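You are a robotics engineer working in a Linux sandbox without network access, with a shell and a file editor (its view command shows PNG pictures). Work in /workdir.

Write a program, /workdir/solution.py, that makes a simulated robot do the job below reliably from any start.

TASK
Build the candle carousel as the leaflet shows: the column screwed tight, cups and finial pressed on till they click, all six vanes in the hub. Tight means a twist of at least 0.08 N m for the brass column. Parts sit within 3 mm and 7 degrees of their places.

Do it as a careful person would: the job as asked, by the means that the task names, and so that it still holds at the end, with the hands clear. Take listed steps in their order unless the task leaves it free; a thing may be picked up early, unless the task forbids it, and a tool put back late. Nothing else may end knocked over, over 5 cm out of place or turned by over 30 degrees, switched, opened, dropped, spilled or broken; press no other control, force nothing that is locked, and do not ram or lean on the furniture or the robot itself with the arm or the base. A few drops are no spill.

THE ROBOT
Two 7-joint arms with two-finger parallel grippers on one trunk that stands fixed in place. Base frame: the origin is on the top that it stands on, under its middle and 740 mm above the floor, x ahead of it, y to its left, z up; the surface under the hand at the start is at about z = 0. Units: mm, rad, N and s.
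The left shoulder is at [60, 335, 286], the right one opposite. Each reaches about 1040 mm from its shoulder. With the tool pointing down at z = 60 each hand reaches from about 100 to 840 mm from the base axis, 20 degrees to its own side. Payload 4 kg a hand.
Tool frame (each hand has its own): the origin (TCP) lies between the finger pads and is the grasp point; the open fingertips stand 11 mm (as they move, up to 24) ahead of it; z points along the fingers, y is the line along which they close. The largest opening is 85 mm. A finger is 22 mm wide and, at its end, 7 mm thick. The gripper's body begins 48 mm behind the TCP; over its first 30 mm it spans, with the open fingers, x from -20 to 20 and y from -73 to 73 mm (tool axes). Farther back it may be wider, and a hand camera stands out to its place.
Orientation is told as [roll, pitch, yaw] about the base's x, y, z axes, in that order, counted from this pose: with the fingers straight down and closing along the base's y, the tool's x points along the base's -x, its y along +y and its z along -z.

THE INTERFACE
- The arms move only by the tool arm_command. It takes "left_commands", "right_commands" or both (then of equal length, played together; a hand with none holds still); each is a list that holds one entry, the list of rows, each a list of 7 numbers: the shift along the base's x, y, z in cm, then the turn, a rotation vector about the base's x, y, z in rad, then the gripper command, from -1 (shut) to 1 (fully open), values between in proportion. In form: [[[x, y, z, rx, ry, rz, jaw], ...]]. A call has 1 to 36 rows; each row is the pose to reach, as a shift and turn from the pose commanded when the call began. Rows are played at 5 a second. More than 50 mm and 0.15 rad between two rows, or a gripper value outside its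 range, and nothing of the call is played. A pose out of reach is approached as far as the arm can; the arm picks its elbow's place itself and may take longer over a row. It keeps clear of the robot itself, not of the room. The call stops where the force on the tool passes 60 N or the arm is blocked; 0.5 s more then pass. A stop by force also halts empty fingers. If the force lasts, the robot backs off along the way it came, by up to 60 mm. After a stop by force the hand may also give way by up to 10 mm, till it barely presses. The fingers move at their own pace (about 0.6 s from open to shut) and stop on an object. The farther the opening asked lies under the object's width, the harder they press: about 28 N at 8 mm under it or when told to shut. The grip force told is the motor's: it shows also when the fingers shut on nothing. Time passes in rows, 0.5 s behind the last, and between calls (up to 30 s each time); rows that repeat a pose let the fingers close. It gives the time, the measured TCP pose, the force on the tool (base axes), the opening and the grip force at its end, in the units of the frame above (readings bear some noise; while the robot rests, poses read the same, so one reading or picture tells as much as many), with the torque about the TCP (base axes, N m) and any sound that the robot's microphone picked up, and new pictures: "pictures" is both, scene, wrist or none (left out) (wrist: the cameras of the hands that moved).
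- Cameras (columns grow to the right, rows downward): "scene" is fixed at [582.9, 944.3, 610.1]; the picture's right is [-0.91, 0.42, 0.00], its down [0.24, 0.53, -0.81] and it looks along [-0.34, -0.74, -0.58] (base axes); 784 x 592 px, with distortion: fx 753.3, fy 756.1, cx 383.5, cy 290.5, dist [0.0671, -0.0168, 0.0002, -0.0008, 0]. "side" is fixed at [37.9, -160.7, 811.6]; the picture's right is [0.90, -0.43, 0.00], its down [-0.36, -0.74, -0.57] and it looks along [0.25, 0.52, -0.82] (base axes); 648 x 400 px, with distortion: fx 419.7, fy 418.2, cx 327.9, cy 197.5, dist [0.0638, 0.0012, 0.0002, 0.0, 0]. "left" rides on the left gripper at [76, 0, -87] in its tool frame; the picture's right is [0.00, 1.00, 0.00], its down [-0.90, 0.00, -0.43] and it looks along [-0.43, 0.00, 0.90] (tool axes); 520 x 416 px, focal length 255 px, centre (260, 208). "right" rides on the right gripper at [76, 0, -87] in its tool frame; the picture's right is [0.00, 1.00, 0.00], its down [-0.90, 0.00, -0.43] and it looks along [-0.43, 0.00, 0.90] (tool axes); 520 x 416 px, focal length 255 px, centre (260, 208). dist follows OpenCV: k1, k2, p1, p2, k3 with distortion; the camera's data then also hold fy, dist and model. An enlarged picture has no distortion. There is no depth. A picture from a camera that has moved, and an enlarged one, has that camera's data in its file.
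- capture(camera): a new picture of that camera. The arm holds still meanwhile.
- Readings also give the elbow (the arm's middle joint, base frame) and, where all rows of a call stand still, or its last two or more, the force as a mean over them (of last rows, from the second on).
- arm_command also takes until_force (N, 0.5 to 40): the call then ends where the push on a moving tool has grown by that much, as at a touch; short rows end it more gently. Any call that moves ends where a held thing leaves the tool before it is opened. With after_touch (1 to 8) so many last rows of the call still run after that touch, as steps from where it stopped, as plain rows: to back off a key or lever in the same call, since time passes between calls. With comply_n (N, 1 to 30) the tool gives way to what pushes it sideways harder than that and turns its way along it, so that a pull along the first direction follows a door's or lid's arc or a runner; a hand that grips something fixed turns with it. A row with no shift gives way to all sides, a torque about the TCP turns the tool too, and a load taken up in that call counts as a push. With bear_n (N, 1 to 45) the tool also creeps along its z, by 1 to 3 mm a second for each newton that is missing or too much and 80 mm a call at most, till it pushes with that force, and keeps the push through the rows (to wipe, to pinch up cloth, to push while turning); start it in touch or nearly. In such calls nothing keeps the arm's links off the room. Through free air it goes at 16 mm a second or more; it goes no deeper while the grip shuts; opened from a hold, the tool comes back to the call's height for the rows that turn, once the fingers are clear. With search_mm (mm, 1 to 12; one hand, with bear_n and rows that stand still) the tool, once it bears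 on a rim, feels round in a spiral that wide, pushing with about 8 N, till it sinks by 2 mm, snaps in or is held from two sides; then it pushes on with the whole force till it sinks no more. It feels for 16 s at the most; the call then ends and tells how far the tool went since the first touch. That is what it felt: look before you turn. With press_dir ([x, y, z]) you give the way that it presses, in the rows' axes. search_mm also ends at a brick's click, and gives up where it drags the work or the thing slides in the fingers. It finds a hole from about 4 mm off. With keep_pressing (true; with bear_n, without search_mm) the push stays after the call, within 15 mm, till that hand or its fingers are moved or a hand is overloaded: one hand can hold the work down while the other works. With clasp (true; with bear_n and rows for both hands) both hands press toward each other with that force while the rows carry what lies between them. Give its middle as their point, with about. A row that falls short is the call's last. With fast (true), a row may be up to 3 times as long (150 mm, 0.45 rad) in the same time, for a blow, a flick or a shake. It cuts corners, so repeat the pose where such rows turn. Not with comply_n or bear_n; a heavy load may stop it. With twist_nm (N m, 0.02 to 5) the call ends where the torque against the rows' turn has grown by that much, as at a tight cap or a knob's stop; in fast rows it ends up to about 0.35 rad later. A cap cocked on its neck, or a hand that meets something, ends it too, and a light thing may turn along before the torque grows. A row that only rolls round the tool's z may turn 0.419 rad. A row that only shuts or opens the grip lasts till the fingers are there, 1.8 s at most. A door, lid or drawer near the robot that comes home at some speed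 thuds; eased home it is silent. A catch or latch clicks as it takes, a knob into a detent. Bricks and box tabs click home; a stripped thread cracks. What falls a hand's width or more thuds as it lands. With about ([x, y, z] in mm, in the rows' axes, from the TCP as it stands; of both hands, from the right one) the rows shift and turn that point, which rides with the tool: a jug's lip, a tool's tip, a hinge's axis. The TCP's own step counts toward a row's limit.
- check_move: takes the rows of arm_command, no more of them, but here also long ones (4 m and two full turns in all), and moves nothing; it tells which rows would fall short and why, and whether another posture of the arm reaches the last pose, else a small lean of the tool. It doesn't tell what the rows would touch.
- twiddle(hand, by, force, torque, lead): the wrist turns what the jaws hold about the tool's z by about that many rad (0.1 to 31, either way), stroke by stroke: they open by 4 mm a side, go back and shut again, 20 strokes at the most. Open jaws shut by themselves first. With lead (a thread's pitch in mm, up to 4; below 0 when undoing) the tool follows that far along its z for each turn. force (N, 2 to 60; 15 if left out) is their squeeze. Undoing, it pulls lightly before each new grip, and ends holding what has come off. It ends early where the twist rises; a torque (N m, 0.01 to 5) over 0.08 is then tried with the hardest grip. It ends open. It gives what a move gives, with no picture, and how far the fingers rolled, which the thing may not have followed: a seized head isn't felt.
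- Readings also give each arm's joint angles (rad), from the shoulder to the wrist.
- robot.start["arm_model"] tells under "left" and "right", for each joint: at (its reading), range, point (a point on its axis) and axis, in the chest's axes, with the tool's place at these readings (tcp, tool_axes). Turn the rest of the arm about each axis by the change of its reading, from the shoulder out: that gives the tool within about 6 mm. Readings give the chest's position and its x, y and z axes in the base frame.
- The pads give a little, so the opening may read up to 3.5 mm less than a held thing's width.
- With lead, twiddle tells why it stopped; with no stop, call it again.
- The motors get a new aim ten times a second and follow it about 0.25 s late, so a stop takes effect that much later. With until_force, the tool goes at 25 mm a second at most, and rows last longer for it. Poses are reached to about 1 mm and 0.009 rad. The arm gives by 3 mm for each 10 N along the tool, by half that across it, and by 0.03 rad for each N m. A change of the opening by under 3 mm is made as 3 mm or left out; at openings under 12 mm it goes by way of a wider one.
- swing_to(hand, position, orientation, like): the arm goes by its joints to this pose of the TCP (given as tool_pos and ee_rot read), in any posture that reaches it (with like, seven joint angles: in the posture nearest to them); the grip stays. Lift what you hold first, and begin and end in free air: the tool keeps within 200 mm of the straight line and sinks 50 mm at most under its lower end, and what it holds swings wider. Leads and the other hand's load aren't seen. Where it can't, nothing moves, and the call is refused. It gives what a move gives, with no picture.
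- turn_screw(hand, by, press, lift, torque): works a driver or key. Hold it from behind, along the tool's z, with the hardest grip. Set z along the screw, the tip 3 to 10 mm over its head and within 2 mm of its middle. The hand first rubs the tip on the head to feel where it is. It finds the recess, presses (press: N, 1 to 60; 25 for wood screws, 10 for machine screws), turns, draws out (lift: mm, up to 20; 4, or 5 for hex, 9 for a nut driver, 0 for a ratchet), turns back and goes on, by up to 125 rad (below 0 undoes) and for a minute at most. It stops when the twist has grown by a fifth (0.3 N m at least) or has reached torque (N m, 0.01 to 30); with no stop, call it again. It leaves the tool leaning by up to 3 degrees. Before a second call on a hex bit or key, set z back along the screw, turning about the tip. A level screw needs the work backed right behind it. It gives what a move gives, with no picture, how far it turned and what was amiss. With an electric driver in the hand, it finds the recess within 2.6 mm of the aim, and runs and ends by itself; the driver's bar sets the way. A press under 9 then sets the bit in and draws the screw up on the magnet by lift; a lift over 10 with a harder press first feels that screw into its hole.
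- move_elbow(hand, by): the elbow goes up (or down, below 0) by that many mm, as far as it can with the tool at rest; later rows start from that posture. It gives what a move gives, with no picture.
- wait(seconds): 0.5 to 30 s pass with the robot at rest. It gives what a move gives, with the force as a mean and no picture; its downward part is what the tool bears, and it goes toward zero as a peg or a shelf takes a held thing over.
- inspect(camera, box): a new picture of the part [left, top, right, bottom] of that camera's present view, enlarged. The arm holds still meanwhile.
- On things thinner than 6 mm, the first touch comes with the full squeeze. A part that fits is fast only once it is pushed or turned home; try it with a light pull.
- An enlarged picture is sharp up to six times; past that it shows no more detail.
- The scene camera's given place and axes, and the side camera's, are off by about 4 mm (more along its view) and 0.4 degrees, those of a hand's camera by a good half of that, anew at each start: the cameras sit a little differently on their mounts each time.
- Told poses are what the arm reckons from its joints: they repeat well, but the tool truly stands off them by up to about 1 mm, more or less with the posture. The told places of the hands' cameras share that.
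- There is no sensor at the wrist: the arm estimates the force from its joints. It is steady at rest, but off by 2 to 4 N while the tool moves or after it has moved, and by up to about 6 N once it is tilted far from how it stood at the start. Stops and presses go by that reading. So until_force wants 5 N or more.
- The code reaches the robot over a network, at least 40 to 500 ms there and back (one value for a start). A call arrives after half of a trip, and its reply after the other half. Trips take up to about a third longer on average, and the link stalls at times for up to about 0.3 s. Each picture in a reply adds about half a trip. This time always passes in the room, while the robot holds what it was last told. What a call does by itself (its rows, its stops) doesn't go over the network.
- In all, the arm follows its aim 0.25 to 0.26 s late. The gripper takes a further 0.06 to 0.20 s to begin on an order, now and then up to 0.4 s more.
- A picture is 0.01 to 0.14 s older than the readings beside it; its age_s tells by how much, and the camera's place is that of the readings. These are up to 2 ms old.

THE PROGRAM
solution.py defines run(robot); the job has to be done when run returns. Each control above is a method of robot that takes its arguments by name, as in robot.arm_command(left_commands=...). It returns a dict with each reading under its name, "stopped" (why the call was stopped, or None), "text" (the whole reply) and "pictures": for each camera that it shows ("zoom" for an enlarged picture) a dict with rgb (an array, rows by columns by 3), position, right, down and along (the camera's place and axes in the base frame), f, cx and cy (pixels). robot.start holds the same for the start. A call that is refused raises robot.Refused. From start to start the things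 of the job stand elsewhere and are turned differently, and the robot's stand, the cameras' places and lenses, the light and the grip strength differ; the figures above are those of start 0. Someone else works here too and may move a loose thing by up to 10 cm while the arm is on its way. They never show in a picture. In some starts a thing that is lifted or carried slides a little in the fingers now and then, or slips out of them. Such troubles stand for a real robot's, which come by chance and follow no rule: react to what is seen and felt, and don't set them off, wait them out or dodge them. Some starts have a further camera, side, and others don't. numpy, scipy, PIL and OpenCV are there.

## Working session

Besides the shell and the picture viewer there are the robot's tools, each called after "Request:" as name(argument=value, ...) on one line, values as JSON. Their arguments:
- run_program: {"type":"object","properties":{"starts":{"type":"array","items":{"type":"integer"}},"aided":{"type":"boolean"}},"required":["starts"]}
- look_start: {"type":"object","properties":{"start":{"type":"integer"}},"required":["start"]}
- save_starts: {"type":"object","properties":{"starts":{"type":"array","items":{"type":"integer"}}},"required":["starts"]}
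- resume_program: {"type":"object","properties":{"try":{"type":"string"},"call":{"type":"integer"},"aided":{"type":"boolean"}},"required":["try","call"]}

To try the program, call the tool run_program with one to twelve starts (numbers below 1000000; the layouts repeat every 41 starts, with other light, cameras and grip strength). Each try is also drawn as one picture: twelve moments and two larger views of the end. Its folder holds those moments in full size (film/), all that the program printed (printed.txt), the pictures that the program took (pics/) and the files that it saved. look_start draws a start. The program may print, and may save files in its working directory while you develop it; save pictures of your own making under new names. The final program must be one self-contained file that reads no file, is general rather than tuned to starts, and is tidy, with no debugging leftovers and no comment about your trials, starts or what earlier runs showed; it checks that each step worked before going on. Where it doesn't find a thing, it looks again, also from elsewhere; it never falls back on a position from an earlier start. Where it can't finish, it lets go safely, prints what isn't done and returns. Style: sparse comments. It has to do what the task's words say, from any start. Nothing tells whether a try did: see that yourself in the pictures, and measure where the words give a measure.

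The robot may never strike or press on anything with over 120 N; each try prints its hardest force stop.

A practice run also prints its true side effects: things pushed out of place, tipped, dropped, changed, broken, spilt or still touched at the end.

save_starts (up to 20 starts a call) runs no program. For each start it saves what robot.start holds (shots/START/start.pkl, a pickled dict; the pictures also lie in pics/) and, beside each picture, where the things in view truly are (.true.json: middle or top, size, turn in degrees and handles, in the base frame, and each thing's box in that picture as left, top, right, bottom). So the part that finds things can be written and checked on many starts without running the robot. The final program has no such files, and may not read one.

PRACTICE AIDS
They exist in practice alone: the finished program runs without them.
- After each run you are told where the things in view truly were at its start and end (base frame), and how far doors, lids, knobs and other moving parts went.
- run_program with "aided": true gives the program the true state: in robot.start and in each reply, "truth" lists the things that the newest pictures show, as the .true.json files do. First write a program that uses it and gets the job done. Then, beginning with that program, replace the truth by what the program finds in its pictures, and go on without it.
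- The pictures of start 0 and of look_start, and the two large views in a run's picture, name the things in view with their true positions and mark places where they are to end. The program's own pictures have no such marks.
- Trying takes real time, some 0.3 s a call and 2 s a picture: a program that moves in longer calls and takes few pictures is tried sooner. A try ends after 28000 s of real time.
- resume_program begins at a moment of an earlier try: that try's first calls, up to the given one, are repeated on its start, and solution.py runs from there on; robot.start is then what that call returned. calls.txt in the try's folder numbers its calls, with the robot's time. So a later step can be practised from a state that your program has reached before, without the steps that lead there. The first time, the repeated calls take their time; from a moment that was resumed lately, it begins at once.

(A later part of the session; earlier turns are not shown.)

```bash
cd /workdir; cat src/a_shapes.py src/b_sight.py
```

```text
"""Builds the candle carousel: column, cups, candles, hub, finial, vanes.

Every part is a union of convex pieces. The same model serves to find the part by its
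colour, to measure it by its edges, and to keep the hands clear of it. Units: mm, rad, N.
"""
from collections import namedtuple
from functools import cached_property, lru_cache
from itertools import chain, islice, product, takewhile

import cv2
import numpy as np
from numpy.linalg import inv, norm
from scipy.ndimage import map_coordinates
from scipy.spatial import ConvexHull, cKDTree
from scipy.spatial.transform import Rotation

DEG = np.pi / 180
UP = np.array([0., 0., 1.])
FAR = 25
WORKSPACE = np.array([[-150, -150], [800, 800]])


# ---------------------------------------------------------------- poses

def frame(origin=(0, 0, 0), axes=np.eye(3)):
    T = np.eye(4)
    T[:3, :3], T[:3, 3] = axes, origin
    return T


def shift(x=0, y=0, z=0):
    return frame((x, y, z))


def turn(x=0, y=0, z=0):
    return frame(axes=Rotation.from_rotvec([x, y, z]).as_matrix())


def apply(T, points):
    return np.asarray(points, float) @ T[:3, :3].T + T[:3, 3]


def unit(v):
    return v / (norm(v, axis=-1, keepdims=True) + 1e-12)


def wrap(angle, period=2 * np.pi):
    return (angle + period / 2) % period - period / 2


def bearing(v):
    return np.arctan2(v[1], v[0])


def tilt(T):
    return np.arccos(np.clip(T[2, 2], -1, 1))


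def apart(A, B):
    return norm(A[:2, 3] - B[:2, 3])


def between(a, b):
    """The shortest rotation vector that takes direction a to direction b."""
    axis = np.cross(a, b)
    return unit(axis) * np.arctan2(norm(axis), a @ b)


def on_table(T):
    return shift(*T[:2, 3]) @ turn(z=bearing(T[:3, 0]))


def in_workspace(point):
    return (WORKSPACE[0] < point[:2]).all() and (point[:2] < WORKSPACE[1]).all()


FINGERS_DOWN = turn(y=np.pi)


# ---------------------------------------------------------------- shapes

def ring(radius, z, count=None):
    a = np.linspace(0, 2 * np.pi, count or int(11 * np.sqrt(radius)) + 4, endpoint=False)
    return np.c_[radius * np.cos(a), radius * np.sin(a), np.full(len(a), z)]


def lathe(*profile):
    count = len(ring(max(r for r, _ in profile), 0))
    return np.vstack([ring(r, z, count) for r, z in profile])


def box(xs, ys, zs):
    return np.array(list(product(xs, ys, zs)), float)


def loop(points):
    points = np.asarray(points, float)
    return np.stack([points, np.roll(points, -1, 0)], 1)


def creases(corners):
    """The twelve edges of a box."""
    return np.array([corners[[i, i | bit]] for i in range(8) for bit in (1, 2, 4) if not i & bit])


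def along(segments, lengths, step):
    """Evenly spaced points on segments, and the segment that each lies on."""
    ends = np.cumsum(lengths)
    s = np.arange(step / 2, ends[-1], step)
    k = np.searchsorted(ends, s)
    t = ((ends[k] - s) / lengths[k])[:, None]
    return segments[k, 0] * t + segments[k, 1] * (1 - t), k


class Shape:
    """Convex pieces, and the lines that show on them besides their outlines."""

    def __init__(self, name, colour, pieces, lines=(), period=0):
        self.name, self.colour, self.pieces, self.period = name, colour, pieces, period
        self.lines = np.concatenate([np.zeros((0, 2, 3)), *lines])
        self.planes = [np.unique(ConvexHull(p).equations.round(4), axis=0) for p in pieces]
        self.corners = np.vstack(pieces)
        self.low, self.high = self.corners.min(0), self.corners.max(0)
        self.middle = (self.low + self.high) / 2
        self.size = norm(self.corners - self.middle, axis=1).max()

    def gap(self, points):
        """How far the points lie outside; an underestimate near corners."""
        return np.min([(points @ p[:, :3].T + p[:, 3]).max(1) for p in self.planes], 0)

    @lru_cache(None)
    def skin(self):
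        step = max(3, self.size / 11)
        grid = box(*[np.linspace(a, b, int((b - a) / step) + 2) for a, b in zip(self.low, self.high)])
        gap = self.gap(grid)
        outline = self.corners[np.unique((self.corners / 3).round(), axis=0, return_index=True)[1]]
        for piece in self.pieces:
            edges = piece[ConvexHull(piece).simplices[:, :2]]
            outline = np.vstack([outline, along(edges, norm(edges[:, 0] - edges[:, 1], axis=1), step)[0]])
        points = np.vstack([outline, grid[(gap < .1) & (gap > -step)]])
        return points[np.unique((points / step).round(), axis=0, return_index=True)[1]]

    @lru_cache(None)
    def above(self, z):
        return Shape(self.name, self.colour, [np.maximum(p, (-np.inf, -np.inf, z)) for p in self.pieces])

    def hides(self, points, eye):
        hidden = np.zeros(len(points), bool)
        points = points + 1.8 * unit(eye - points)
        for planes in self.planes:
            height = points @ planes[:, :3].T + planes[:, 3] + .3
            rate = (eye - points) @ planes[:, :3].T + 1e-9
            cross = -height / rate
            enter = np.where(rate < 0, cross, 0).max(1)
            leave = np.where(rate > 0, cross, 1).min(1)
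            hidden |= np.maximum(enter, 0) < leave
        return hidden


class Thing:
    """A shape at a pose, with the parts that have been fitted to it."""

    def __init__(self, shape, pose):
        self.shape, self.pose, self.fitted = shape, pose, []

    @property
    def middle(self):
        return apply(self.pose, self.shape.middle)

    def corners(self):
        return apply(self.pose, self.shape.corners)

    def bottom(self):
        return self.corners()[:, 2].min()

    def skin(self):
        return apply(self.pose, self.shape.skin())

    def gap(self, points):
        local = apply(inv(self.pose), points)
        near = local[((local > self.shape.low - FAR) & (local < self.shape.high + FAR)).all(1)]
        return min(self.shape.gap(near).min(), FAR) if len(near) else FAR

    def hides(self, points, eye):
        back = inv(self.pose)
        return self.shape.hides(apply(back, points), apply(back, eye))

    def family(self, but=None):
        return [self] + [member for part in self.fitted if part.shape is not but for member in part.family(but)]

    def whole(self):
        """The thing and its fitted parts as one shape, without the hub, which turns by itself."""
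        parts = [(inv(self.pose) @ member.pose, member.shape) for member in self.family(but=HUB)]
        return Thing(Shape(self.shape.name, self.shape.colour, [apply(T, p) for T, s in parts for p in s.pieces],
                           [apply(T, s.lines) for T, s in parts], self.shape.period), self.pose)

    def move_to(self, pose):
        change = pose @ inv(self.pose)
        for member in self.family():
            member.pose = change @ member.pose


SOCKETS = [turn(z=k * 120 * DEG) @ shift(56.1, 0, 15) for k in range(3)]
SLOTS = [turn(z=k * 60 * DEG) @ shift(19, 0, 5) for k in range(6)]
SLOT_MOUTH = [(-6.75, -3.2, 17), (6.75, -3.2, 17), (6.75, 3.2, 17), (-6.75, 3.2, 17)]

BASE = Shape('base', 'green', [lathe((74.9, 0), (74.9, 19), (74.5, 19.9)), lathe((2.85, 20), (2.85, 30))],
             [loop(apply(s, ring(12.2, 4.9))) for s in SOCKETS], 120 * DEG)
COLUMN = Shape('column', 'gold', [lathe((14, 0), (14, 12), (7, 20.5)), lathe((7, 20.5), (7, 118)),
                                  lathe((2.5, 118), (2.5, 138), (.5, 141))],
               [loop(ring(14, 12)), loop(ring(7, 118))])
CUP = Shape('cup', 'gold', [lathe((11, 0), (11, 21.5)), lathe((14, 23.2), (14, 24))],
            [loop(ring(14, 24)), loop(ring(7.7, 24))])
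CANDLE = Shape('candle', 'red', [lathe((6.5, 0), (6.5, 53), (3, 57))])
HUB = Shape('hub', 'red', [lathe((28, 0), (28, 22)), lathe((8, 22), (8, 27)), lathe((4, 27), (4, 34), (3, 35))],
            [loop(ring(28, 22)), loop(ring(8, 27))] + [loop(apply(s, SLOT_MOUTH)) for s in SLOTS], 60 * DEG)
FINIAL = Shape('finial', 'gold', [lathe((7.1, 0), (9.1, 3), (10.05, 7), (9.85, 11), (9.2, 16), (7.3, 21),
                                        (5, 26), (2.8, 30), (.6, 32))])
STEM = box((-5.5, 36), (-2, 2), (17, 32))
BLADE = np.vstack([ring(r, z, n) + (x, side * y, 0) for r, n, x, y in ((2, 8, 30, 7.55), (12.5, 32, 65.8, 5.1))
                   for side in (1, -1) for z in (-1, 1)])
VANE = Shape('vane', 'wood', [box((-5.5, 5.5), (-2, 2), (0, 17)), STEM, apply(shift(z=25.2) @ turn(x=30 * DEG), BLADE)],
             [creases(STEM)], 360 * DEG)
PEDESTAL = Shape('pedestal', None, [lathe((52, 0), (52, 340))])
LOWER_ARM = Shape('arm', None, [box((-45, 45), (-45, 45), (0, 300))])


def rack(first, last):
    """The wooden rack under parts that stand from one place to the other."""
    shape = Shape('rack', 'wood', [box((-16, norm(last - first) + 16), (-15, 15), (0, 20))])
    return Thing(shape, shift(*first[:2]) @ turn(z=bearing(last - first)))


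def pad_tip(opening):
    """How far the fingertips stand ahead of the TCP."""
    return 24.2 + 57.15 * (np.sqrt(1 - (opening / 114.3 - .103) ** 2) - .9947)


def pad_sides(opening):
    """The light sides of the pads, which face the hand's camera."""
    tip, half = pad_tip(opening), opening / 2
    return Shape('pads', None, [box((10.99, 11), (s * (half + 1.62), s * (half + 6.65)), (tip - 38.2, tip - 4.1))
                                for s in (1, -1)])


@lru_cache(None)
def fingers(opening):
    tip, half = pad_tip(opening), opening / 2
    pieces = [box((-20, 20), (-20, 20), (-75, -48))]
    for s in (1, -1):
        pad = [box((-11, 11), (s * half, s * (half + 6.7)), (tip - 38, tip))]
        back = [box((-8, 8), (s * (half + 6), s * (half + 13)), (tip - 6.5,)),
                box((-14, 14), (s * (half + 6), s * (half + 21)), (tip - 42,))]
        links = [box((-20, 20), (s * (half + 3), s * (half + 30)), (tip - 47, tip - 42)),
                 box((-20, 20), (s * 5, s * (65 + half / 5)), (-75, -60))]
        pieces += [np.vstack(part) for part in (pad, back, links)]
    return Shape('fingers', None, pieces)


@lru_cache(None)
def hand(opening):
    body = [box((-32, 32), (-50, 50), (-100, -72)), box((-56, 42), (-42, 42), (-150, -85)),
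            box((40, 98), (-16, 16), (-120, -83)), box((-50, 80), (-50, 50), (-175, -145)),
            box((-55, 55), (-55, 55), (-330, -175))]
    return Shape('hand', None, fingers(opening).pieces + body)


# ---------------------------------------------------------------- pictures

# hue, its spread, and the saturation from which a pixel counts in full
COLOURS = {'green': (148, 40, .12), 'red': (3, 20, .45), 'gold': (47, 16, .5), 'wood': (36, 14, .26)}


def camera_pose(data):
    axes = np.array([data['right'], data['down'], data['along']], float).T
    return frame(data['position'], Rotation.from_matrix(axes).as_matrix())


class Picture:
    def __init__(self, data, pose=None):
        self.rgb = np.asarray(data['rgb'], np.float32)
        pose = camera_pose(data) if pose is None else pose
        self.eye, self.axes = pose[:3, 3], pose[:3, :3]
        self.focal = np.array([data['f'], data.get('fy', data['f'])], float)
        self.centre = np.array([data['cx'], data['cy']], float) - .5
        self.extent = np.array(self.rgb.shape[1::-1])
        if np.any(data.get('dist', 0)):
            K = frame(axes=np.diag([*self.focal, 1]))[:3, :3]
            K[:2, 2] = self.centre
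            self.rgb = cv2.undistort(self.rgb, K, np.asarray(data['dist'], float))
        self.cover = []

    def project(self, points):
        local = (np.asarray(points, float) - self.eye) @ self.axes
        return self.centre + self.focal * local[..., :2] / np.maximum(local[..., 2:], 1)

    def rays(self, pixels):
        flat = (np.asarray(pixels, float) - self.centre) / self.focal
        return np.concatenate([flat, np.ones_like(flat[..., :1])], -1) @ self.axes.T

    def at_height(self, pixels, z):
        rays = self.rays(pixels)
        return self.eye + rays * (z - self.eye[2]) / np.minimum(rays[..., 2:], -1e-3)

    def scale(self, point):
        """Pixels to the millimetre at that point."""
        return self.focal[0] / max((point - self.eye) @ self.axes[:, 2], 1)

    def reach(self, thing, mm):
        """How many pixels an edge may be off; more on a large thing."""
        return max(1.5, round(mm * max(1, thing.shape.size / 55) * self.scale(thing.middle), 1))

    def shows(self, points, others=(), margin=3):
        pixels = self.project(points)
        seen = ((pixels > margin) & (pixels < self.extent - 1 - margin)).all(1)
        for thing in [*self.cover, *others]:
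            seen[seen] = ~thing.hides(points[seen], self.eye)
        return seen

    @cached_property
    def edgels(self):
        """Edge points to a fraction of a pixel, in a tree over place and direction."""
        smooth = cv2.GaussianBlur(self.rgb, (0, 0), 1.3)
        gx, gy = (cv2.Sobel(smooth, cv2.CV_32F, *order, scale=1 / 8) for order in ((1, 0), (0, 1)))
        xx, xy, yy = (gx * gx).sum(2), (gx * gy).sum(2), (gy * gy).sum(2)
        angle = np.arctan2(2 * xy, xx - yy) / 2
        strength = np.sqrt((xx + yy + np.hypot(2 * xy, xx - yy)) / 2)
        strength /= np.sqrt(cv2.GaussianBlur(self.rgb.mean(2), (0, 0), 12) + 15)
        level = strength * 200 / max(np.percentile(strength, 35), 1e-2)
        dx, dy = (np.clip(level * part(angle), -3e4, 3e4).astype(np.int16) for part in (np.cos, np.sin))
        rows, cols = np.nonzero(cv2.Canny(dx, dy, 440, 760, L2gradient=True))
        a = angle[rows, cols]
        normals, places = np.c_[np.cos(a), np.sin(a)], np.c_[cols, rows].astype(float)
        back, here, ahead = (map_coordinates(strength, (places + k * normals).T[::-1], order=1) for k in (-1, 0, 1))
        places += normals * np.clip((back - ahead) / np.minimum(2 * (back - 2 * here + ahead), -1e-9), -1, 1)[:, None]
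        return places, np.c_[np.cos(2 * a), np.sin(2 * a)]

    @lru_cache(8)
    def tree(self, reach):
        places, senses = self.edgels
        return cKDTree(np.c_[places / reach, senses * 1.4])

    def match(self, pixels, normals, reach):
        """How well edges of the right direction lie within reach (0 to 1), and which."""
        senses = np.stack([normals[..., 0] ** 2 - normals[..., 1] ** 2, 2 * normals.prod(-1)], -1)
        senses = np.broadcast_to(senses, pixels.shape)
        miss, index = self.tree(reach).query(np.concatenate([pixels / reach, senses * 1.4], -1),
                                             distance_upper_bound=1)
        return 1 - np.minimum(miss, 1) ** 2, index

    @cached_property
    def tones(self):
        """Hue in degrees and saturation, against the grey of the table."""
        logs = np.log(cv2.GaussianBlur(self.rgb, (0, 0), .7) + 8)
        red, blue = logs[..., 0] - logs[..., 1], logs[..., 2] - logs[..., 1]
        chroma = red - blue / 2 - .866j * blue
        grey = np.append(chroma[abs(chroma) < .14], 0)
        chroma -= np.median(grey.real) + 1j * np.median(grey.imag)
        return np.angle(chroma, deg=True), abs(chroma)

    @lru_cache(8)
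    def colour(self, name):
        hue, saturation = self.tones
        middle, width, faint = COLOURS[name]
        near = np.clip((width - abs(wrap(hue - middle, 360))) / (.35 * width), 0, 1)
        return (near * np.clip(2 * saturation / faint - 1, 0, 1)).astype(np.float32)

    def silhouette(self, things, corner=(0, 0), size=None):
        mask = np.zeros(self.extent[::-1] if size is None else (size, size), np.uint8)
        for thing in things:
            for _, rim in self.outlines(thing):
                cv2.fillConvexPoly(mask, np.round((rim - corner) * 8).astype(np.int32), 1, shift=3)
        return mask

    def outlines(self, thing):
        for piece in thing.shape.pieces:
            pixels = self.project(apply(thing.pose, piece)).astype(np.float32)
            order = cv2.convexHull(pixels, returnPoints=False)[:, 0]
            yield piece[order], pixels[order]

    def edges(self, thing, others=(), step=4):
        """Points on the thing's visible edges, in its own frame, and their normals in the picture."""
        segments = np.concatenate([thing.shape.lines] + [loop(rim) for rim, _ in self.outlines(thing)])
        spans = np.diff(self.project(apply(thing.pose, segments)), axis=1)[:, 0]
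        lengths = norm(spans, axis=1) + 1e-9
        points, k = along(segments, lengths, max(min(step, lengths.sum() / 150), lengths.sum() / 900))
        seen = self.shows(apply(thing.pose, points), [thing, *others])
        return points[seen], unit(spans[k][seen])[:, ::-1] * [1, -1]


def nudge(thing, change, axes=np.eye(3)):
    """The thing shifted along the axes and turned about its middle."""
    about = frame(thing.middle, axes)
    return Thing(thing.shape, about @ shift(*change[:3]) @ turn(*change[3:]) @ inv(about) @ thing.pose)


def agreement(picture, thing, others=()):
    """The share of the thing's edges that the picture bears out."""
    points, normals = picture.edges(thing, others)
    fit, _ = picture.match(picture.project(apply(thing.pose, points)), normals, picture.reach(thing, .6))
    return fit.sum() / (len(points) + 10)


def sweep(picture, thing, others, spread, axes):
    """The best pose on a grid of shifts and turns."""
    step = max(max(spread[:3]) / 8, .5)
    steps = [step] * 3 + [2 * step / thing.shape.size] * 3
    ranges = [np.arange(-int(s / d), int(s / d) + 1) * d for s, d in zip(spread, steps)]
    grid, best = box(*ranges[:3]), (-1, None)
    reach = max(2, round(1.2 * step * picture.scale(thing.middle)))
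    for rotation in box(*ranges[3:]):
        turned = nudge(thing, [0, 0, 0, *rotation], axes)
        points, normals = picture.edges(turned, others, 8)
        keep = slice(None, None, len(points) // 150 + 1)
        pixels = picture.project(apply(turned.pose, points[keep]) + (grid @ axes.T)[:, None])
        score = picture.match(pixels, normals[keep], reach)[0].sum(1) / (len(points[keep]) + 10)
        score *= 1 - .1 * norm(grid, axis=1) / (max(spread[:3]) + 1) - .2 * norm(rotation)
        if score.max() > best[0]:
            best = score.max(), nudge(turned, [*grid[score.argmax()], 0, 0, 0], axes)
    return best[1]


def refine(pictures, thing, others, sigma, axes=np.eye(3), reaches=(1.6, 1.1, .8, .6, .6)):
    """The thing moved so that its edges lie best on those of the pictures."""
    change, sigma = np.zeros(6), np.maximum(sigma, 1e-5)
    steps = np.diag([.1] * 3 + [.002] * 3)
    for reach in reaches:
        rows, sides = [np.diag(1 / sigma)], [-change / sigma]
        now, *nudged = [nudge(thing, change + step, axes) for step in (0, *steps)]
        for picture in pictures:
            points, normals = picture.edges(now, others)
            pixels = picture.project(apply(now.pose, points))
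            fit, index = picture.match(pixels, normals, max(2, picture.reach(thing, reach)))
            points, normals, pixels, index, fit = (v[fit > 0] for v in (points, normals, pixels, index, fit))
            slopes = [((picture.project(apply(t.pose, points)) - pixels) * normals).sum(1) for t in nudged]
            weight = fit / (.6 * picture.scale(thing.middle)) * np.sqrt(60 / max(len(fit), 60))
            rows.append(np.array(slopes).T / steps.sum(1) * weight[:, None])
            sides.append(((picture.edgels[0][index] - pixels) * normals).sum(1) * weight)
        change += np.linalg.lstsq(np.vstack(rows), np.concatenate(sides), rcond=None)[0]
    return nudge(thing, change, axes)


def measure(picture, thing, others=(), spread=(5, 5, 0, 0, 0, .12), sigma=(5, 5, 0, 0, 0, .2), axes=np.eye(3)):
    """The thing's pose fitted to the picture, and how well it agrees.

    The search goes as far as spread in each shift and turn; sigma tells how freely they then give.
    """
    shape, level = thing.shape, np.array([1, 1, 1, 1, 1, 0])
    round_on = thing.shape.period < np.pi and abs(thing.pose[:3, 2] @ axes[:, 2]) > .99
    found = sweep(picture, thing, others, spread * level if round_on else spread, axes)
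    if round_on and shape.period and spread[5] > 1:
        found = refine([picture], found, others, sigma * level, axes, (1.6, 1))
        turns = np.arange(-shape.period / 2, shape.period / 2, 2 * DEG)
        found = max((Thing(shape, found.pose @ turn(z=a)) for a in turns), key=lambda t: agreement(picture, t, others))
    found = refine([picture], found, others, sigma * level if round_on and not shape.period else sigma, axes)
    return found.pose, agreement(picture, found, others)


def fill(picture, thing, others=()):
    """The share of the thing's visible area that has its colour."""
    in_front = [other for other in others if other.hides(thing.skin(), picture.eye).any()]
    area = picture.silhouette([thing]) > picture.silhouette(picture.cover + in_front)
    return (picture.colour(thing.shape.colour)[area].sum() + 5) / (area.sum() + 10)


def sightings(picture, shape, rest, period, hidden):
    """Places where the picture has the silhouette of that shape in that resting pose, with scores."""
    colour = picture.colour(shape.colour) * (1 - hidden)
    height = apply(rest, shape.middle)[2]
    centred = shift(*-apply(rest, shape.middle)[:2]) @ rest
    cell = int(np.clip(shape.size * picture.focal[0] / picture.eye[2] / 2, 8, 40))
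    coarse = cv2.blur(colour, (cell, cell))[cell // 2::cell, cell // 2::cell]
    found = []
    for seed in np.argwhere(coarse > .15)[:, ::-1] * cell + cell // 2:
        ground = picture.at_height(seed, height)
        if not in_workspace(ground):
            continue
        half = int(shape.size * picture.scale(ground) * 1.4) + 5
        size, span = 2 * half + 1, 2 * (half + cell // 2 + 1) + 1
        patch = cv2.getRectSubPix(colour + .25 * hidden, (span, span), tuple(map(float, seed)))
        best = (0,)
        for yaw in np.arange(0, period, 10 * DEG) if period else [0]:
            pose = shift(*ground[:2]) @ turn(z=yaw) @ centred
            inside = picture.silhouette([Thing(shape, pose)], seed - half, size).astype(np.float32)
            border = cv2.dilate(inside, np.ones((7, 7))) - inside
            scores = cv2.matchTemplate(patch, inside / (inside.sum() + 1) - border / (border.sum() + 1), cv2.TM_CCORR)
            _, score, _, place = cv2.minMaxLoc(scores)
            if score > best[0]:
                moved = picture.at_height(seed + place - (span - size) / 2, height) - ground
                best = (score, Thing(shape, shift(*moved) @ pose))
        if best[0] > .4:
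            found.append(best)
    distinct = []
    for score, thing in sorted(found, key=lambda f: -f[0]):
        if all(norm(thing.middle - other.middle) > min(12, shape.size) for _, other in distinct):
            distinct.append((score, thing))
    return distinct


def evidence(picture, shape, known):
    """How much each pixel speaks for or against a part of that kind besides the known things."""
    kin = ('gold', 'wood') if shape.colour in ('gold', 'wood') else (shape.colour,)
    alike = picture.silhouette(picture.cover + [t for t in known if t.shape.colour in (None, *kin)])
    rim = 2 * int(picture.focal[0] / 160) + 1
    cost = .35 - .25 * picture.silhouette(known)
    return np.float32((picture.colour(shape.colour) * (.65 + cost) - cost) * (1 - cv2.dilate(alike, np.ones((rim, rim)))))


def patches(picture, shape, known):
    """The middles of the patches that might be such a part, in pixels."""
    mask = cv2.morphologyEx(np.uint8(evidence(picture, shape, known) > .1), cv2.MORPH_CLOSE, np.ones((3, 3)))
    _, _, stats, middles = cv2.connectedComponentsWithStats(mask)
    found = []
    for (_, _, width, height, area), middle in zip(stats[1:], middles[1:]):
        ground = picture.at_height(middle, 10)
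        scale = picture.scale(ground)
        if in_workspace(ground) and area > 7 * shape.size * scale ** 2 and max(width, height) < 4.5 * shape.size * scale:
            found.append(middle)
    return found


def triangulate(first, pixels_a, second, pixels_b):
    """Where the rays through the pixels of two pictures meet, and by how much they miss each other."""
    a, b = unit(first.rays(pixels_a)), unit(second.rays(pixels_b))
    across, step = np.cross(a, b), second.eye - first.eye
    depth = (np.cross(step, b) * across).sum(1) / ((across ** 2).sum(1) + 1e-9)
    return first.eye + a * depth[:, None], abs(unit(across) @ step)


def free_fit(pictures, shape, middle, known):
    """The pose of a part that lies anyhow round that point, from two pictures, and how well it agrees."""
    weights = [evidence(picture, shape, known) / picture.scale(middle) ** 2 for picture in pictures]
    others = [t for t in known if norm(t.middle - middle) < 200]

    def covers(thing):
        return sum(w[picture.silhouette([thing]) > 0].sum() for picture, w in zip(pictures, weights))

    def climb(thing):
        best = covers(thing)
        for step in (6, 6, 4, 4, 2.5, 1.5, 1):
            for change in np.diag([step] * 3 + [1.5 * step / shape.size] * 3):
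                for trial in (nudge(thing, change), nudge(thing, -change)):
                    if (score := covers(trial)) > best:
                        best, thing = score, trial
        return thing

    rolls = range(0, 360, 30) if shape is VANE else [0]
    starts = [Thing(shape, shift(*middle) @ turn(z=yaw * DEG) @ turn(y=pitch * DEG) @ turn(x=roll * DEG)
                    @ shift(*-shape.skin().mean(0)))
              for yaw, pitch, roll in product(range(0, 360, 20), (-30, 0, 30) if shape is VANE else range(0, 181, 30), rolls)]
    distinct = []
    for thing in sorted(starts, key=covers, reverse=True):
        axes = slice(0 if shape is VANE else 2, 3)
        if len(distinct) < 16 and all(norm(thing.pose[:3, axes] - t.pose[:3, axes]) > .6 for t in distinct):
            distinct.append(thing)
    fits = [refine(pictures, climb(thing), others, (3, 3, 3, .3, .3, .3), reaches=(3, 3, 2, 2, 1.4, 1, .7, .6))
            for thing in distinct]
    marks = [np.mean([agreement(picture, thing, others) for picture in pictures]) for thing in fits]
    areas = np.array([covers(thing) for thing in fits])
    best = np.argmax(marks + .3 * areas / max(areas.max(), 1))
    return fits[best], marks[best]


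def find_leaflet(first, second):
    """The leaning leaflet as a wedge, from print that two pictures share; None if there is too little."""
    sift, features = cv2.SIFT_create(contrastThreshold=.02), []
    for picture in (first, second):
        grey = cv2.normalize(picture.rgb.mean(2), None, 0, 255, cv2.NORM_MINMAX).astype(np.uint8)
        features.append(sift.detectAndCompute(grey, 1 - picture.silhouette(picture.cover)))
    (keys_a, codes_a), (keys_b, codes_b) = features
    if min(len(keys_a), len(keys_b)) < 10:
        return None
    pairs = cv2.BFMatcher(crossCheck=True).match(codes_a, codes_b)
    points, miss = triangulate(first, [keys_a[p.queryIdx].pt for p in pairs],
                               second, [keys_b[p.trainIdx].pt for p in pairs])
    points = points[(miss < 3) & (points[:, 2] > 10) & (points[:, 2] < 300)]
    best, random = points[:0], np.random.default_rng(0)
    for p, q, r in random.choice(points, (600, 3)) if len(points) else ():
        normal = unit(np.cross(q - p, r - p))
        on = points[abs((points - p) @ normal) < 4]
        if .15 < abs(normal[2]) < .7 and len(on) > len(best):
            best = on
    if len(best) < 12:
        return None
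    middle = best.mean(0)
    normal = np.linalg.svd(best - middle)[2][2]
    normal *= np.sign(normal[2])
    slope = normal[2] / norm(normal[:2])
    pose = shift(*middle[:2]) @ turn(z=bearing(normal)) @ shift(middle[2] * slope)
    sides = apply(inv(pose), best)[:, 1]
    ends = sides.max() - 440, sides.min() + 440
    wedge = [(x, y, z) for x, z in ((2, 0), (2 - 300 * slope, 300), (-300 * slope - 60, 0)) for y in ends]
    return Thing(Shape('leaflet', None, [np.array(wedge)]), pose)
```

```bash
cd /workdir; cat src/c_arm.py src/d_bench.py
```

```text
# ---------------------------------------------------------------- arms

UPPER_ARM, FOREARM, WRIST = 420.8, 314.3, 309.5


class Mishap(Exception):
    """Something went wrong that a fresh look, near that place, and another go may mend."""

    def __init__(self, text, near=None):
        super().__init__(text)
        self.near = near


def tool_pose(point, yaw, lean=0):
    return shift(*point) @ turn(z=yaw) @ FINGERS_DOWN @ turn(y=lean)


def lean_and_yaw(pose):
    lean = between(-UP, pose[:3, 2])
    return lean, bearing(-(turn(*-lean) @ pose)[:3, 0])


def slant(pose):
    """How far the fingers point away from straight down."""
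    return np.pi - tilt(pose)


def backed(tool, part):
    """The tool drawn back along its axis till the fingertips are clear of the part."""
    nearest = min(apply(inv(tool), member.corners())[:, 2].min() for member in part.family())
    return tool @ shift(z=min(nearest - 38, -30))


class Arm:
    def __init__(self, robot, side):
        self.robot, self.side, start = robot, side, robot.start
        joints = start['arm_model'][side]['point']
        self.shoulder = np.add(start['chest position'], [*joints[0][:2], joints[1][2]])
        self.asked, self.load, self.sounds, self.misses = 85, None, '', 0
        self.note(start)
        self.lens = start['pictures'][side]
        self.mount = inv(self.pose) @ camera_pose(self.lens)
        self.calibrated = self.staying = False

    def note(self, reply):
        axes = Rotation.from_euler('xyz', reply[f'{self.side}_ee_rot']).as_matrix()
        self.pose = frame(reply[f'{self.side}_tool_pos'], axes) @ FINGERS_DOWN
        self.opening, self.elbow = reply[f'{self.side}_opening'], np.array(reply[f'{self.side}_elbow'])
        self.sounds += str(reply.get('heard', ''))
        if self.load and (self.opening < self.held_at - min(2.5, self.held_at / 2)
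                          or 'left the tool' in (reply['stopped'] or '')):
            part, self.load = self.held()[0], None
            raise Mishap(f'the {part.shape.name} slipped out of the fingers', part.middle)
        return reply

    def hold(self, thing):
        self.load, self.held_at, self.misses = Thing(thing.shape, inv(self.pose) @ thing.pose), self.opening, 0

    def held(self, pose=None):
        pose = self.pose if pose is None else pose
        return [Thing(self.load.shape, pose @ self.load.pose)] if self.load else []

    def wrist(self, pose):
        return apply(pose, (0, 0, -WRIST)) - self.shoulder

    def forearm(self, pose):
        """The direction from the elbow to the wrist, with the elbow up."""
        wrist = self.wrist(pose)
        dip = np.arccos(np.clip((FOREARM ** 2 + wrist @ wrist - UPPER_ARM ** 2) / (2 * FOREARM * norm(wrist)), -1, 1))
        return np.cos(dip) * unit(wrist) + np.sin(dip) * np.cross(unit(np.cross(UP, wrist)), unit(wrist))

    def limbs(self, pose, opening):
        wrist, limbs = apply(pose, (0, 0, -WRIST)), [Thing(hand(round(opening)), pose)]
        if wrist[2] < 360:
            limbs.append(Thing(LOWER_ARM, shift(*wrist) @ turn(*between(UP, -self.forearm(pose)))))
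        return limbs

    def roll(self, pose):
        """How far the last joint stands from the middle of its range."""
        return wrap(lean_and_yaw(pose)[1] - bearing(self.wrist(pose)) - np.pi)

    def slack(self, point):
        """How far inside the arm's reach a point lies, with the fingers down."""
        span = norm(point + WRIST * UP - self.shoulder)
        return min(span - 249, 724 - span)

    def reaches(self, pose, most_roll=160 * DEG):
        return (249 < norm(self.wrist(pose)) < 724 and abs(self.roll(pose)) <= most_roll
                and self.forearm(pose) @ pose[:3, 2] > np.cos(114 * DEG))

    def mark(self, tool, opening, clearance, back=40, lift=20):
        """Rates a pose of the hand by the room round it and behind it; below 0 it is of no use."""
        poses = [tool, tool @ shift(z=-back)]
        if not all(map(self.reaches, (*poses, shift(z=lift) @ tool))) or Thing(hand(round(opening)), tool).bottom() < 1:
            return -99
        room = min(clearance(*self.limbs(p, opening)) for p in poses[:1 + (slant(tool) > .1)])
        return min(room, 12) - 1 - abs(self.roll(tool)) / 3

    def strain(self, pose):
        """How far the arm is from the middle of its ranges."""
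        bend = np.arccos(self.forearm(pose) @ pose[:3, 2])
        return (self.roll(pose) / 2.5) ** 2 + ((norm(self.wrist(pose)) - 490) / 200) ** 2 + (bend - .9) ** 2

    def way(self, a, b, step=40, angle=.13):
        """Poses from a to b; the hand turns the way round that its last joint allows."""
        (lean_a, yaw_a), (lean_b, yaw_b) = lean_and_yaw(a), lean_and_yaw(b)
        yaw = wrap(yaw_b - yaw_a)
        if abs(yaw) > .2:
            yaw = self.roll(b) - self.roll(a) + wrap(bearing(self.wrist(b)) - bearing(self.wrist(a)))
        move, lean = b[:3, 3] - a[:3, 3], lean_b - lean_a
        count = int(max(norm(move) / step, (abs(yaw) + norm(lean)) / angle)) + 1
        return [shift(*a[:3, 3] + t * move) @ turn(*lean_a + t * lean) @ turn(z=yaw_a + t * yaw) @ FINGERS_DOWN
                for t in np.arange(1, count + 1) / count]

    def rows(self, poses):
        turns = Rotation.from_matrix([p[:3, :3] @ self.pose[:3, :3].T for p in poses]).as_rotvec()
        for k in range(1, len(turns)):
            if norm(turns[k] - turns[k - 1]) > np.pi:
                turns[k] -= 2 * np.pi * unit(turns[k])
        shifts = [(p[:3, 3] - self.pose[:3, 3]) / 10 for p in poses]
        return np.c_[shifts, turns, np.full(len(poses), self.asked / 42.5 - 1)].tolist()

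    def allows(self, *goals):
        poses = [p for a, b in zip((self.pose, *goals), goals) for p in self.way(a, b, 90, .5)]
        reply = self.robot.check_move(**{f'{self.side}_commands': [self.rows(poses)]})
        return 'every row is in reach' in reply['text']

    def play(self, poses, **options):
        """Runs through the poses; tells why the arm was stopped, if it was."""
        while poses:
            rows = list(takewhile(lambda row: norm(row[3:6]) < 3, self.rows(poses[:36])))
            reply = self.note(self.robot.arm_command(**{f'{self.side}_commands': [rows]}, **options))
            if reply['stopped']:
                return reply['stopped']
            poses = poses[len(rows):]

    def move(self, *goals, step=None):
        step = step or (25 if self.load else 40)
        poses = [p for a, b in zip((self.pose, *goals), goals) if a is not b for p in [*self.way(a, b, step), b]]
        stopped = self.play(poses)
        if stopped:
            raise Mishap(f'the {self.side} arm was stopped: {stopped}')

    def raise_elbow(self):
        if abs((self.elbow - self.shoulder) @ unit(np.cross(UP, self.wrist(self.pose)))) > 70:
            self.note(self.robot.move_elbow(hand=self.side, by=200))

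    def error(self, goal):
        """How far the fingertips are from where they should be."""
        return norm(apply(self.pose, (0, 0, 30)) - apply(goal, (0, 0, 30)))

    def settle(self, goal):
        for _ in range(4):
            self.move(goal, step=20)
            if self.error(goal) < .45:
                break

    def feel(self, goal, force, step=4):
        """Goes to the goal unless it touches something first."""
        return bool(self.play([*self.way(self.pose, goal, step), goal], until_force=force))

    def grip(self, opening):
        self.asked = opening
        if opening:
            self.load = None
        self.play([self.pose])

    def picture(self, data, pose):
        picture = Picture(data, pose @ self.mount)
        picture.cover = [Thing(fingers(round(self.opening)), pose), *self.held(pose)]
        return picture

    def look(self, points=None, margin=8):
        """A picture of the hand's camera, enlarged round the points."""
        if points is None:
            return self.picture(self.robot.capture(camera=self.side)['pictures'][self.side], self.pose)
        whole = self.picture(self.lens, self.pose)
        pixels = np.clip(whole.project(points), 0, whole.extent)
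        half = np.ptp(pixels, axis=0) / 2 + margin * whole.scale(np.mean(points, 0))
        half = whole.extent * np.clip((half / whole.extent).max(), .11, .5)
        middle = np.clip((pixels.min(0) + pixels.max(0)) / 2, half, whole.extent - half)
        corners = [int(round(v)) for v in (*middle - half, *middle + half)]
        return self.picture(self.robot.inspect(camera=self.side, box=corners)['pictures']['zoom'], self.pose)

    def calibrate(self):
        """Finds where the camera truly sits, from the pads in its picture."""
        pads = Thing(pad_sides(85.2), self.pose)
        picture = self.look(pads.corners())
        picture.cover = []
        seen, agrees = measure(picture, pads, (), (8, 7, 9, 0, 0, 0), (3, 3, 3, 0, 0, 0), self.pose[:3, :3])
        if agrees > .6:
            self.mount, self.calibrated = inv(seen) @ self.pose @ self.mount, True


# ---------------------------------------------------------------- what is on the table

COUNTS = {BASE: 1, COLUMN: 1, CUP: 3, CANDLE: 3, HUB: 1, FINIAL: 1, VANE: 6}
RACKED = {CANDLE: shift(z=5), VANE: shift(z=8) @ turn(y=2 * DEG)}

VIEWS = {'left': [(290, 450, 360, -45, -12), (375, 535, 360, -45, -12), (330, 470, 330, -135, 0),
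                  (480, 480, 330, -60, 0), (400, 400, 350, -225, 0), (330, 280, 340, -135, 0)],
         'right': [(170, 110, 280, -135, 0), (120, 110, 240, -45, 0), (250, 160, 330, -225, 0)]}
PARKING = {'left': tool_pose((350, 600, 340), -45 * DEG), 'right': tool_pose((190, -110, 360), -90 * DEG)}


class Bench:
    """Keeps track of the things on the table and moves the hands among them."""

    def __init__(self, robot):
        self.left, self.right = self.arms = Arm(robot, 'left'), Arm(robot, 'right')
        self.fixtures = [Thing(PEDESTAL, shift(*arm.shoulder[:2])) for arm in self.arms]
        self.loose, self.racks, self.leaflet, self.ground = [], [], None, None
        self.base, self.hint = Thing(BASE, np.eye(4)), None

    def things(self, but=()):
        known = [member for thing in self.loose for member in thing.family()]
        return [t for t in known + self.racks + self.fixtures + [self.leaflet] if t and t not in but]

    def other(self, arm):
        return self.right if arm is self.left else self.left

    def missing(self, shape):
        known = self.loose + self.base.family()[1:] + self.left.held() + self.right.held()
        return COUNTS[shape] - sum(thing.shape is shape for thing in known)

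    def screens(self, thing):
        """What may hide parts of the thing."""
        foot = thing.pose[:3, 3]
        racked = thing.shape in RACKED and tilt(thing.pose) < .1 and 2 < foot[2] < 12
        near = [t for t in self.things(but=[thing]) if norm(t.middle - thing.middle) < 200]
        return near + ([rack(foot, foot + thing.pose[:3, 1] / 100)] if racked else [])

    # ------------------------------------------------------------ moving

    def room(self, but=(), extra=()):
        """A function that tells how far some bodies stay from everything else."""
        points = np.vstack([t.skin() for t in self.things([self.leaflet, *but]) + list(extra)])

        def clearance(*bodies):
            gaps = [body.gap(points) for body in bodies]
            if self.leaflet:
                gaps += [self.leaflet.gap(body.skin()) - 4 for body in bodies]
            return min(gaps)
        return clearance

    def route(self, arm, goal, opening, then=()):
        """The corners of the shortest way to the goal that is clear and in reach, or None."""
        other = self.other(arm)
        if goal is not PARKING[arm.side] and not other.staying:
            self.park(other)
        clearance = self.room(extra=[Thing(hand(round(other.opening)), other.pose), *other.held()])

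        def gap(pose, width=opening):
            if not arm.reaches(pose, np.pi):
                return -99
            bodies = arm.limbs(pose, width) + arm.held(pose)
            return min(clearance(*bodies), *(body.bottom() + 7 for body in bodies))

        def exits(pose, width):
            least, found = min(9, gap(pose, width) - 2), [(0, pose)]
            inward = unit(2 * UP - unit(arm.wrist(pose) * (1, 1, 0)))
            for way in [UP] + [-pose[:3, 2]] * int(slant(pose) > .1) + [inward] * int(norm(arm.wrist(pose)) > 650):
                steps = ((far, shift(*far * way) @ pose) for far in (12, 25, 50, 80, 120, 170, 230))
                found += takewhile(lambda step: gap(step[1], width) > least, steps)
            found = [step for step in found if min(gap(step[1]), gap(step[1], width)) > 9]
            if self.hint is None or not found:
                return found
            return [step for step in found if step[1][2, 3] >= min(225, max(s[1][2, 3] for s in found))]

        pairs = sorted(product(exits(arm.pose, arm.opening), exits(goal, opening)), key=lambda p: p[0][0] + p[1][0])
        clear = ([a, b, goal] for (_, a), (_, b) in pairs if all(gap(p) > 9 for p in arm.way(a, b, 15, .15)))
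        return next((corners for corners in islice(clear, 0, 24, 3) if arm.allows(*corners, *then)), None)

    def travel(self, arm, goal, opening=None):
        width = arm.opening if opening is None else opening
        corners = self.route(arm, goal, width)
        if not corners:
            self.park(arm, afresh=True)
            corners = self.route(arm, goal, width)
        if not corners:
            raise Mishap(f'the {arm.side} hand has no clear way')
        if opening not in (None, arm.asked):
            arm.move(corners.pop(0))
            arm.grip(opening)
        arm.move(*corners)
        arm.raise_elbow()
        if arm.error(goal) > 1.5:
            arm.move(goal)
        if arm.error(goal) > 8:
            raise Mishap(f'the {arm.side} hand fell short')

    def parked(self, arm):
        return arm.error(PARKING[arm.side]) < 30

    def park(self, arm, afresh=False):
        """Takes the arm out of the way; where no straight way will do, by its joints and high up."""
        goal = PARKING[arm.side]
        if self.parked(arm) and not afresh:
            return
        arm.raise_elbow()
        corners = self.route(arm, goal, arm.opening)
        if corners:
            arm.move(*corners)
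        else:
            top = shift(*-60 * arm.pose[:3, 2]) @ arm.pose
            arm.move(top, shift(*-80 * unit(arm.wrist(top)[:2]), max(0, 380 - top[2, 3])) @ top)
            if arm.pose[2, 3] < 300:
                raise Mishap(f'the {arm.side} hand has no clear way')
            angles = Rotation.from_matrix((goal @ FINGERS_DOWN)[:3, :3]).as_euler('xyz')
            arm.note(arm.robot.swing_to(hand=arm.side, position=goal[:3, 3].tolist(), orientation=angles.tolist()))
        arm.raise_elbow()

    # ------------------------------------------------------------ looking

    def rounds(self, *arms):
        return [(arm, tool_pose((x, y, z), yaw * DEG, lean * DEG))
                for arm in arms for x, y, z, yaw, lean in VIEWS[arm.side]]

    def views_of(self, point):
        """Arms and poses that look at a place from four sides."""
        for side in np.array([135, -45, 45, -135]) * DEG:
            pose = shift(*point[:2]) @ turn(z=side) @ tool_pose((45, 0, 255), np.pi)
            for arm in sorted(self.arms, key=self.parked):
                if not arm.load and arm.mark(pose, 85, self.room(), 0, 0) > 8 and self.route(arm, pose, 85):
                    yield arm, pose
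                    break

    def view(self, arm, pose):
        self.travel(arm, pose, None if arm.load else 85)
        if not arm.calibrated and not arm.load:
            arm.calibrate()
        return arm.look()

    def survey(self):
        """Finds the leaflet, the parts and the stretch of table that they stand on."""
        for arm in self.arms:
            arm.move(shift(z=max(0, 360 - arm.pose[2, 3])) @ arm.pose)
        for arm in reversed(self.arms):
            arm.move(PARKING[arm.side])
            arm.raise_elbow()
        pictures = []
        for arm, pose in self.rounds(self.left):
            pictures.append(self.view(arm, pose))
            for earlier in reversed(pictures[:-1]):
                self.leaflet = self.leaflet or find_leaflet(earlier, pictures[-1])
            if self.leaflet:
                break
        shapes = [shape for shape in COUNTS if shape is not VANE]
        self.take_in(self.left, pictures[-1], shapes)
        self.search(shapes, self.rounds(self.left, self.right))
        self.search([VANE], self.rounds(self.right, self.left))
        if len(self.loose) < 5:
            raise Mishap('the parts are not in sight')
        self.ground = ConvexHull([thing.middle[:2] for thing in self.loose]).equations

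    def search(self, shapes, views):
        """Goes through the views till all parts of these shapes are known."""
        views = iter(views)
        while any(map(self.missing, shapes)) and (view := next(views, None)):
            picture = self.view(*view)
            self.take_in(view[0], picture, shapes)
            if self.hint is not None:
                self.find_strays(view[0], picture, [shape for shape in shapes if shape is not BASE])

    def take_in(self, arm, picture, shapes):
        """Forgets what is no longer in its place, and adds the missing parts that stand upright in the picture."""
        for thing in list(self.loose):
            others = self.screens(thing)
            if picture.shows(thing.skin(), others).mean() > .6 and fill(picture, thing, others) < .1:
                self.loose.remove(thing)
        hidden = picture.silhouette(picture.cover + self.things()).astype(np.float32)
        found, closeups = [], []
        for shape in filter(self.missing, shapes):
            rest = RACKED.get(shape, np.eye(4))
            visible = shape.above(20 - rest[2, 3]) if shape in RACKED else shape
            found += [(score, Thing(shape, thing.pose)) for score, thing in
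                      sightings(picture, visible, rest, (shape is VANE) * 2 * np.pi, hidden)[:self.missing(shape) * 2 + 4]]
        for _, thing in sorted(found, key=lambda f: -f[0]):
            skin = thing.skin()
            if not self.missing(thing.shape) or any(t.gap(skin) < -1 for t in self.things(but=self.racks)):
                continue
            if thing.shape in RACKED and self.hint is not None and all(r.gap(skin) > 0 for r in self.racks):
                continue
            if picture.shows(skin).mean() > .6:
                closeup = next((c for c in closeups if (abs(c.project(skin) / c.extent - .5) < .48).all()
                                and c.scale(thing.middle) * thing.shape.size > 35), None)
                if closeup is None:
                    closeups.append(closeup := arm.look(skin, 25))
                self.add(closeup, thing)

    def add(self, picture, thing):
        if thing.shape is BASE:
            self.base.move_to(shift(*thing.pose[:2, 3]) @ turn(z=bearing(self.base.pose[:3, 0])))
            thing = self.base
        least = .45 if self.hint is None or thing is self.base else .55
        if not self.confirm(picture, thing, least, spread=(7, 7, 0, 0, 0, .25 if thing.shape is VANE else np.pi)):
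            return
        if thing is self.base:
            turns = [Thing(thing.whole().shape, thing.pose @ turn(z=k * BASE.period)) for k in range(3)]
            thing.move_to(max(turns, key=lambda t: agreement(picture, t)).pose)
        if fill(picture, thing, self.screens(thing)) > .15:
            for other in self.loose:
                if thing.shape in RACKED and other.shape is thing.shape and apart(thing.pose, other.pose) < 70:
                    self.racks.append(rack(other.pose[:3, 3], thing.pose[:3, 3]))
            self.loose.append(thing)

    def find_strays(self, arm, picture, shapes):
        """Measures, from two sides, what has the colour of a missing part and lies anyhow."""
        spots = [(shape, pixel, picture.at_height(pixel, 10))
                 for shape in filter(self.missing, shapes) for pixel in patches(picture, shape, self.things())]
        spots = sorted(spots, key=lambda spot: norm(spot[2][:2] - self.hint[:2]))[:3]
        if not spots:
            return
        around = spots[0][2] + ring(25, 0, 8)
        poses = [shift(*offset) @ arm.pose for offset in ring(100, 0, 8)]
        poses.sort(key=lambda p: norm(p[:3, 3] - spots[0][2]) / 300 - arm.picture(arm.lens, p).shows(around, self.things()).sum())
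        aside = next((p for p in poses if arm.mark(p, 85, self.room(), 0, 0) > 8 and arm.allows(p)), None)
        if aside is None:
            return
        closeups = [arm.look([point], 1.5 * shape.size + 10) for shape, _, point in spots]
        second = self.view(arm, aside)
        for (shape, pixel, _), closeup in zip(spots, closeups):
            again = patches(second, shape, self.things())
            if not again or not self.missing(shape):
                continue
            points, miss = triangulate(picture, [pixel], second, again)
            miss[abs(points[:, 2] - 100) > 125] = 99
            if miss.min() < shape.size / 2:
                middle = points[miss.argmin()]
                pair = closeup, arm.look([middle], 1.2 * shape.size + 10)
                thing, agrees = free_fit(pair, shape, middle, self.things())
                if agrees > .4:
                    self.adopt(thing, (pair[0].eye + pair[1].eye) / 2)

    def adopt(self, thing, eye):
        """Notes a stray part, set exactly on the table, a rack or the base if it nearly is."""
        for level in (0, 20):
            if abs(thing.bottom() - level) < 4:
                if tilt(thing.pose) < .12:
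                    thing = nudge(thing, [0, 0, 0, *between(thing.pose[:3, 2], UP)])
                ray = thing.middle - eye
                thing = nudge(thing, [*ray * (level - thing.bottom()) / ray[2], 0, 0, 0])
        self.loose.append(thing)

    def confirm(self, picture, thing, least, **how):
        """Measures the thing in the picture; False if it is not there."""
        model, others = thing, self.screens(thing)
        if thing is self.base:
            model, others = thing.whole(), [t for t in others if t not in thing.family(but=HUB)]
        pose, agrees = measure(picture, model, others, **how)
        if agrees > least:
            thing.move_to(pose)
        return agrees > least

    def check(self, arm, thing, picture=None):
        """Measures a thing from close by."""
        picture = picture or arm.look(thing.corners())
        wobble = .05 * (thing.shape is HUB and thing not in self.loose)
        how = dict(spread=(5, 5, 0, 0, 0, np.pi if thing.shape is HUB else .1), sigma=(5, 5, 0, wobble, wobble, .2))
        if thing in self.loose and tilt(thing.pose) > .12:
            how = dict(spread=(5, 5, 0, 0, 0, .1), sigma=(4, 4, .7, .03, .03, .1), axes=picture.axes)
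        if not self.confirm(picture, thing, .38, **how):
            self.loose.remove(thing if thing in self.loose else self.base)
            raise Mishap(f'the {thing.shape.name} is not where it was', thing.middle)
```

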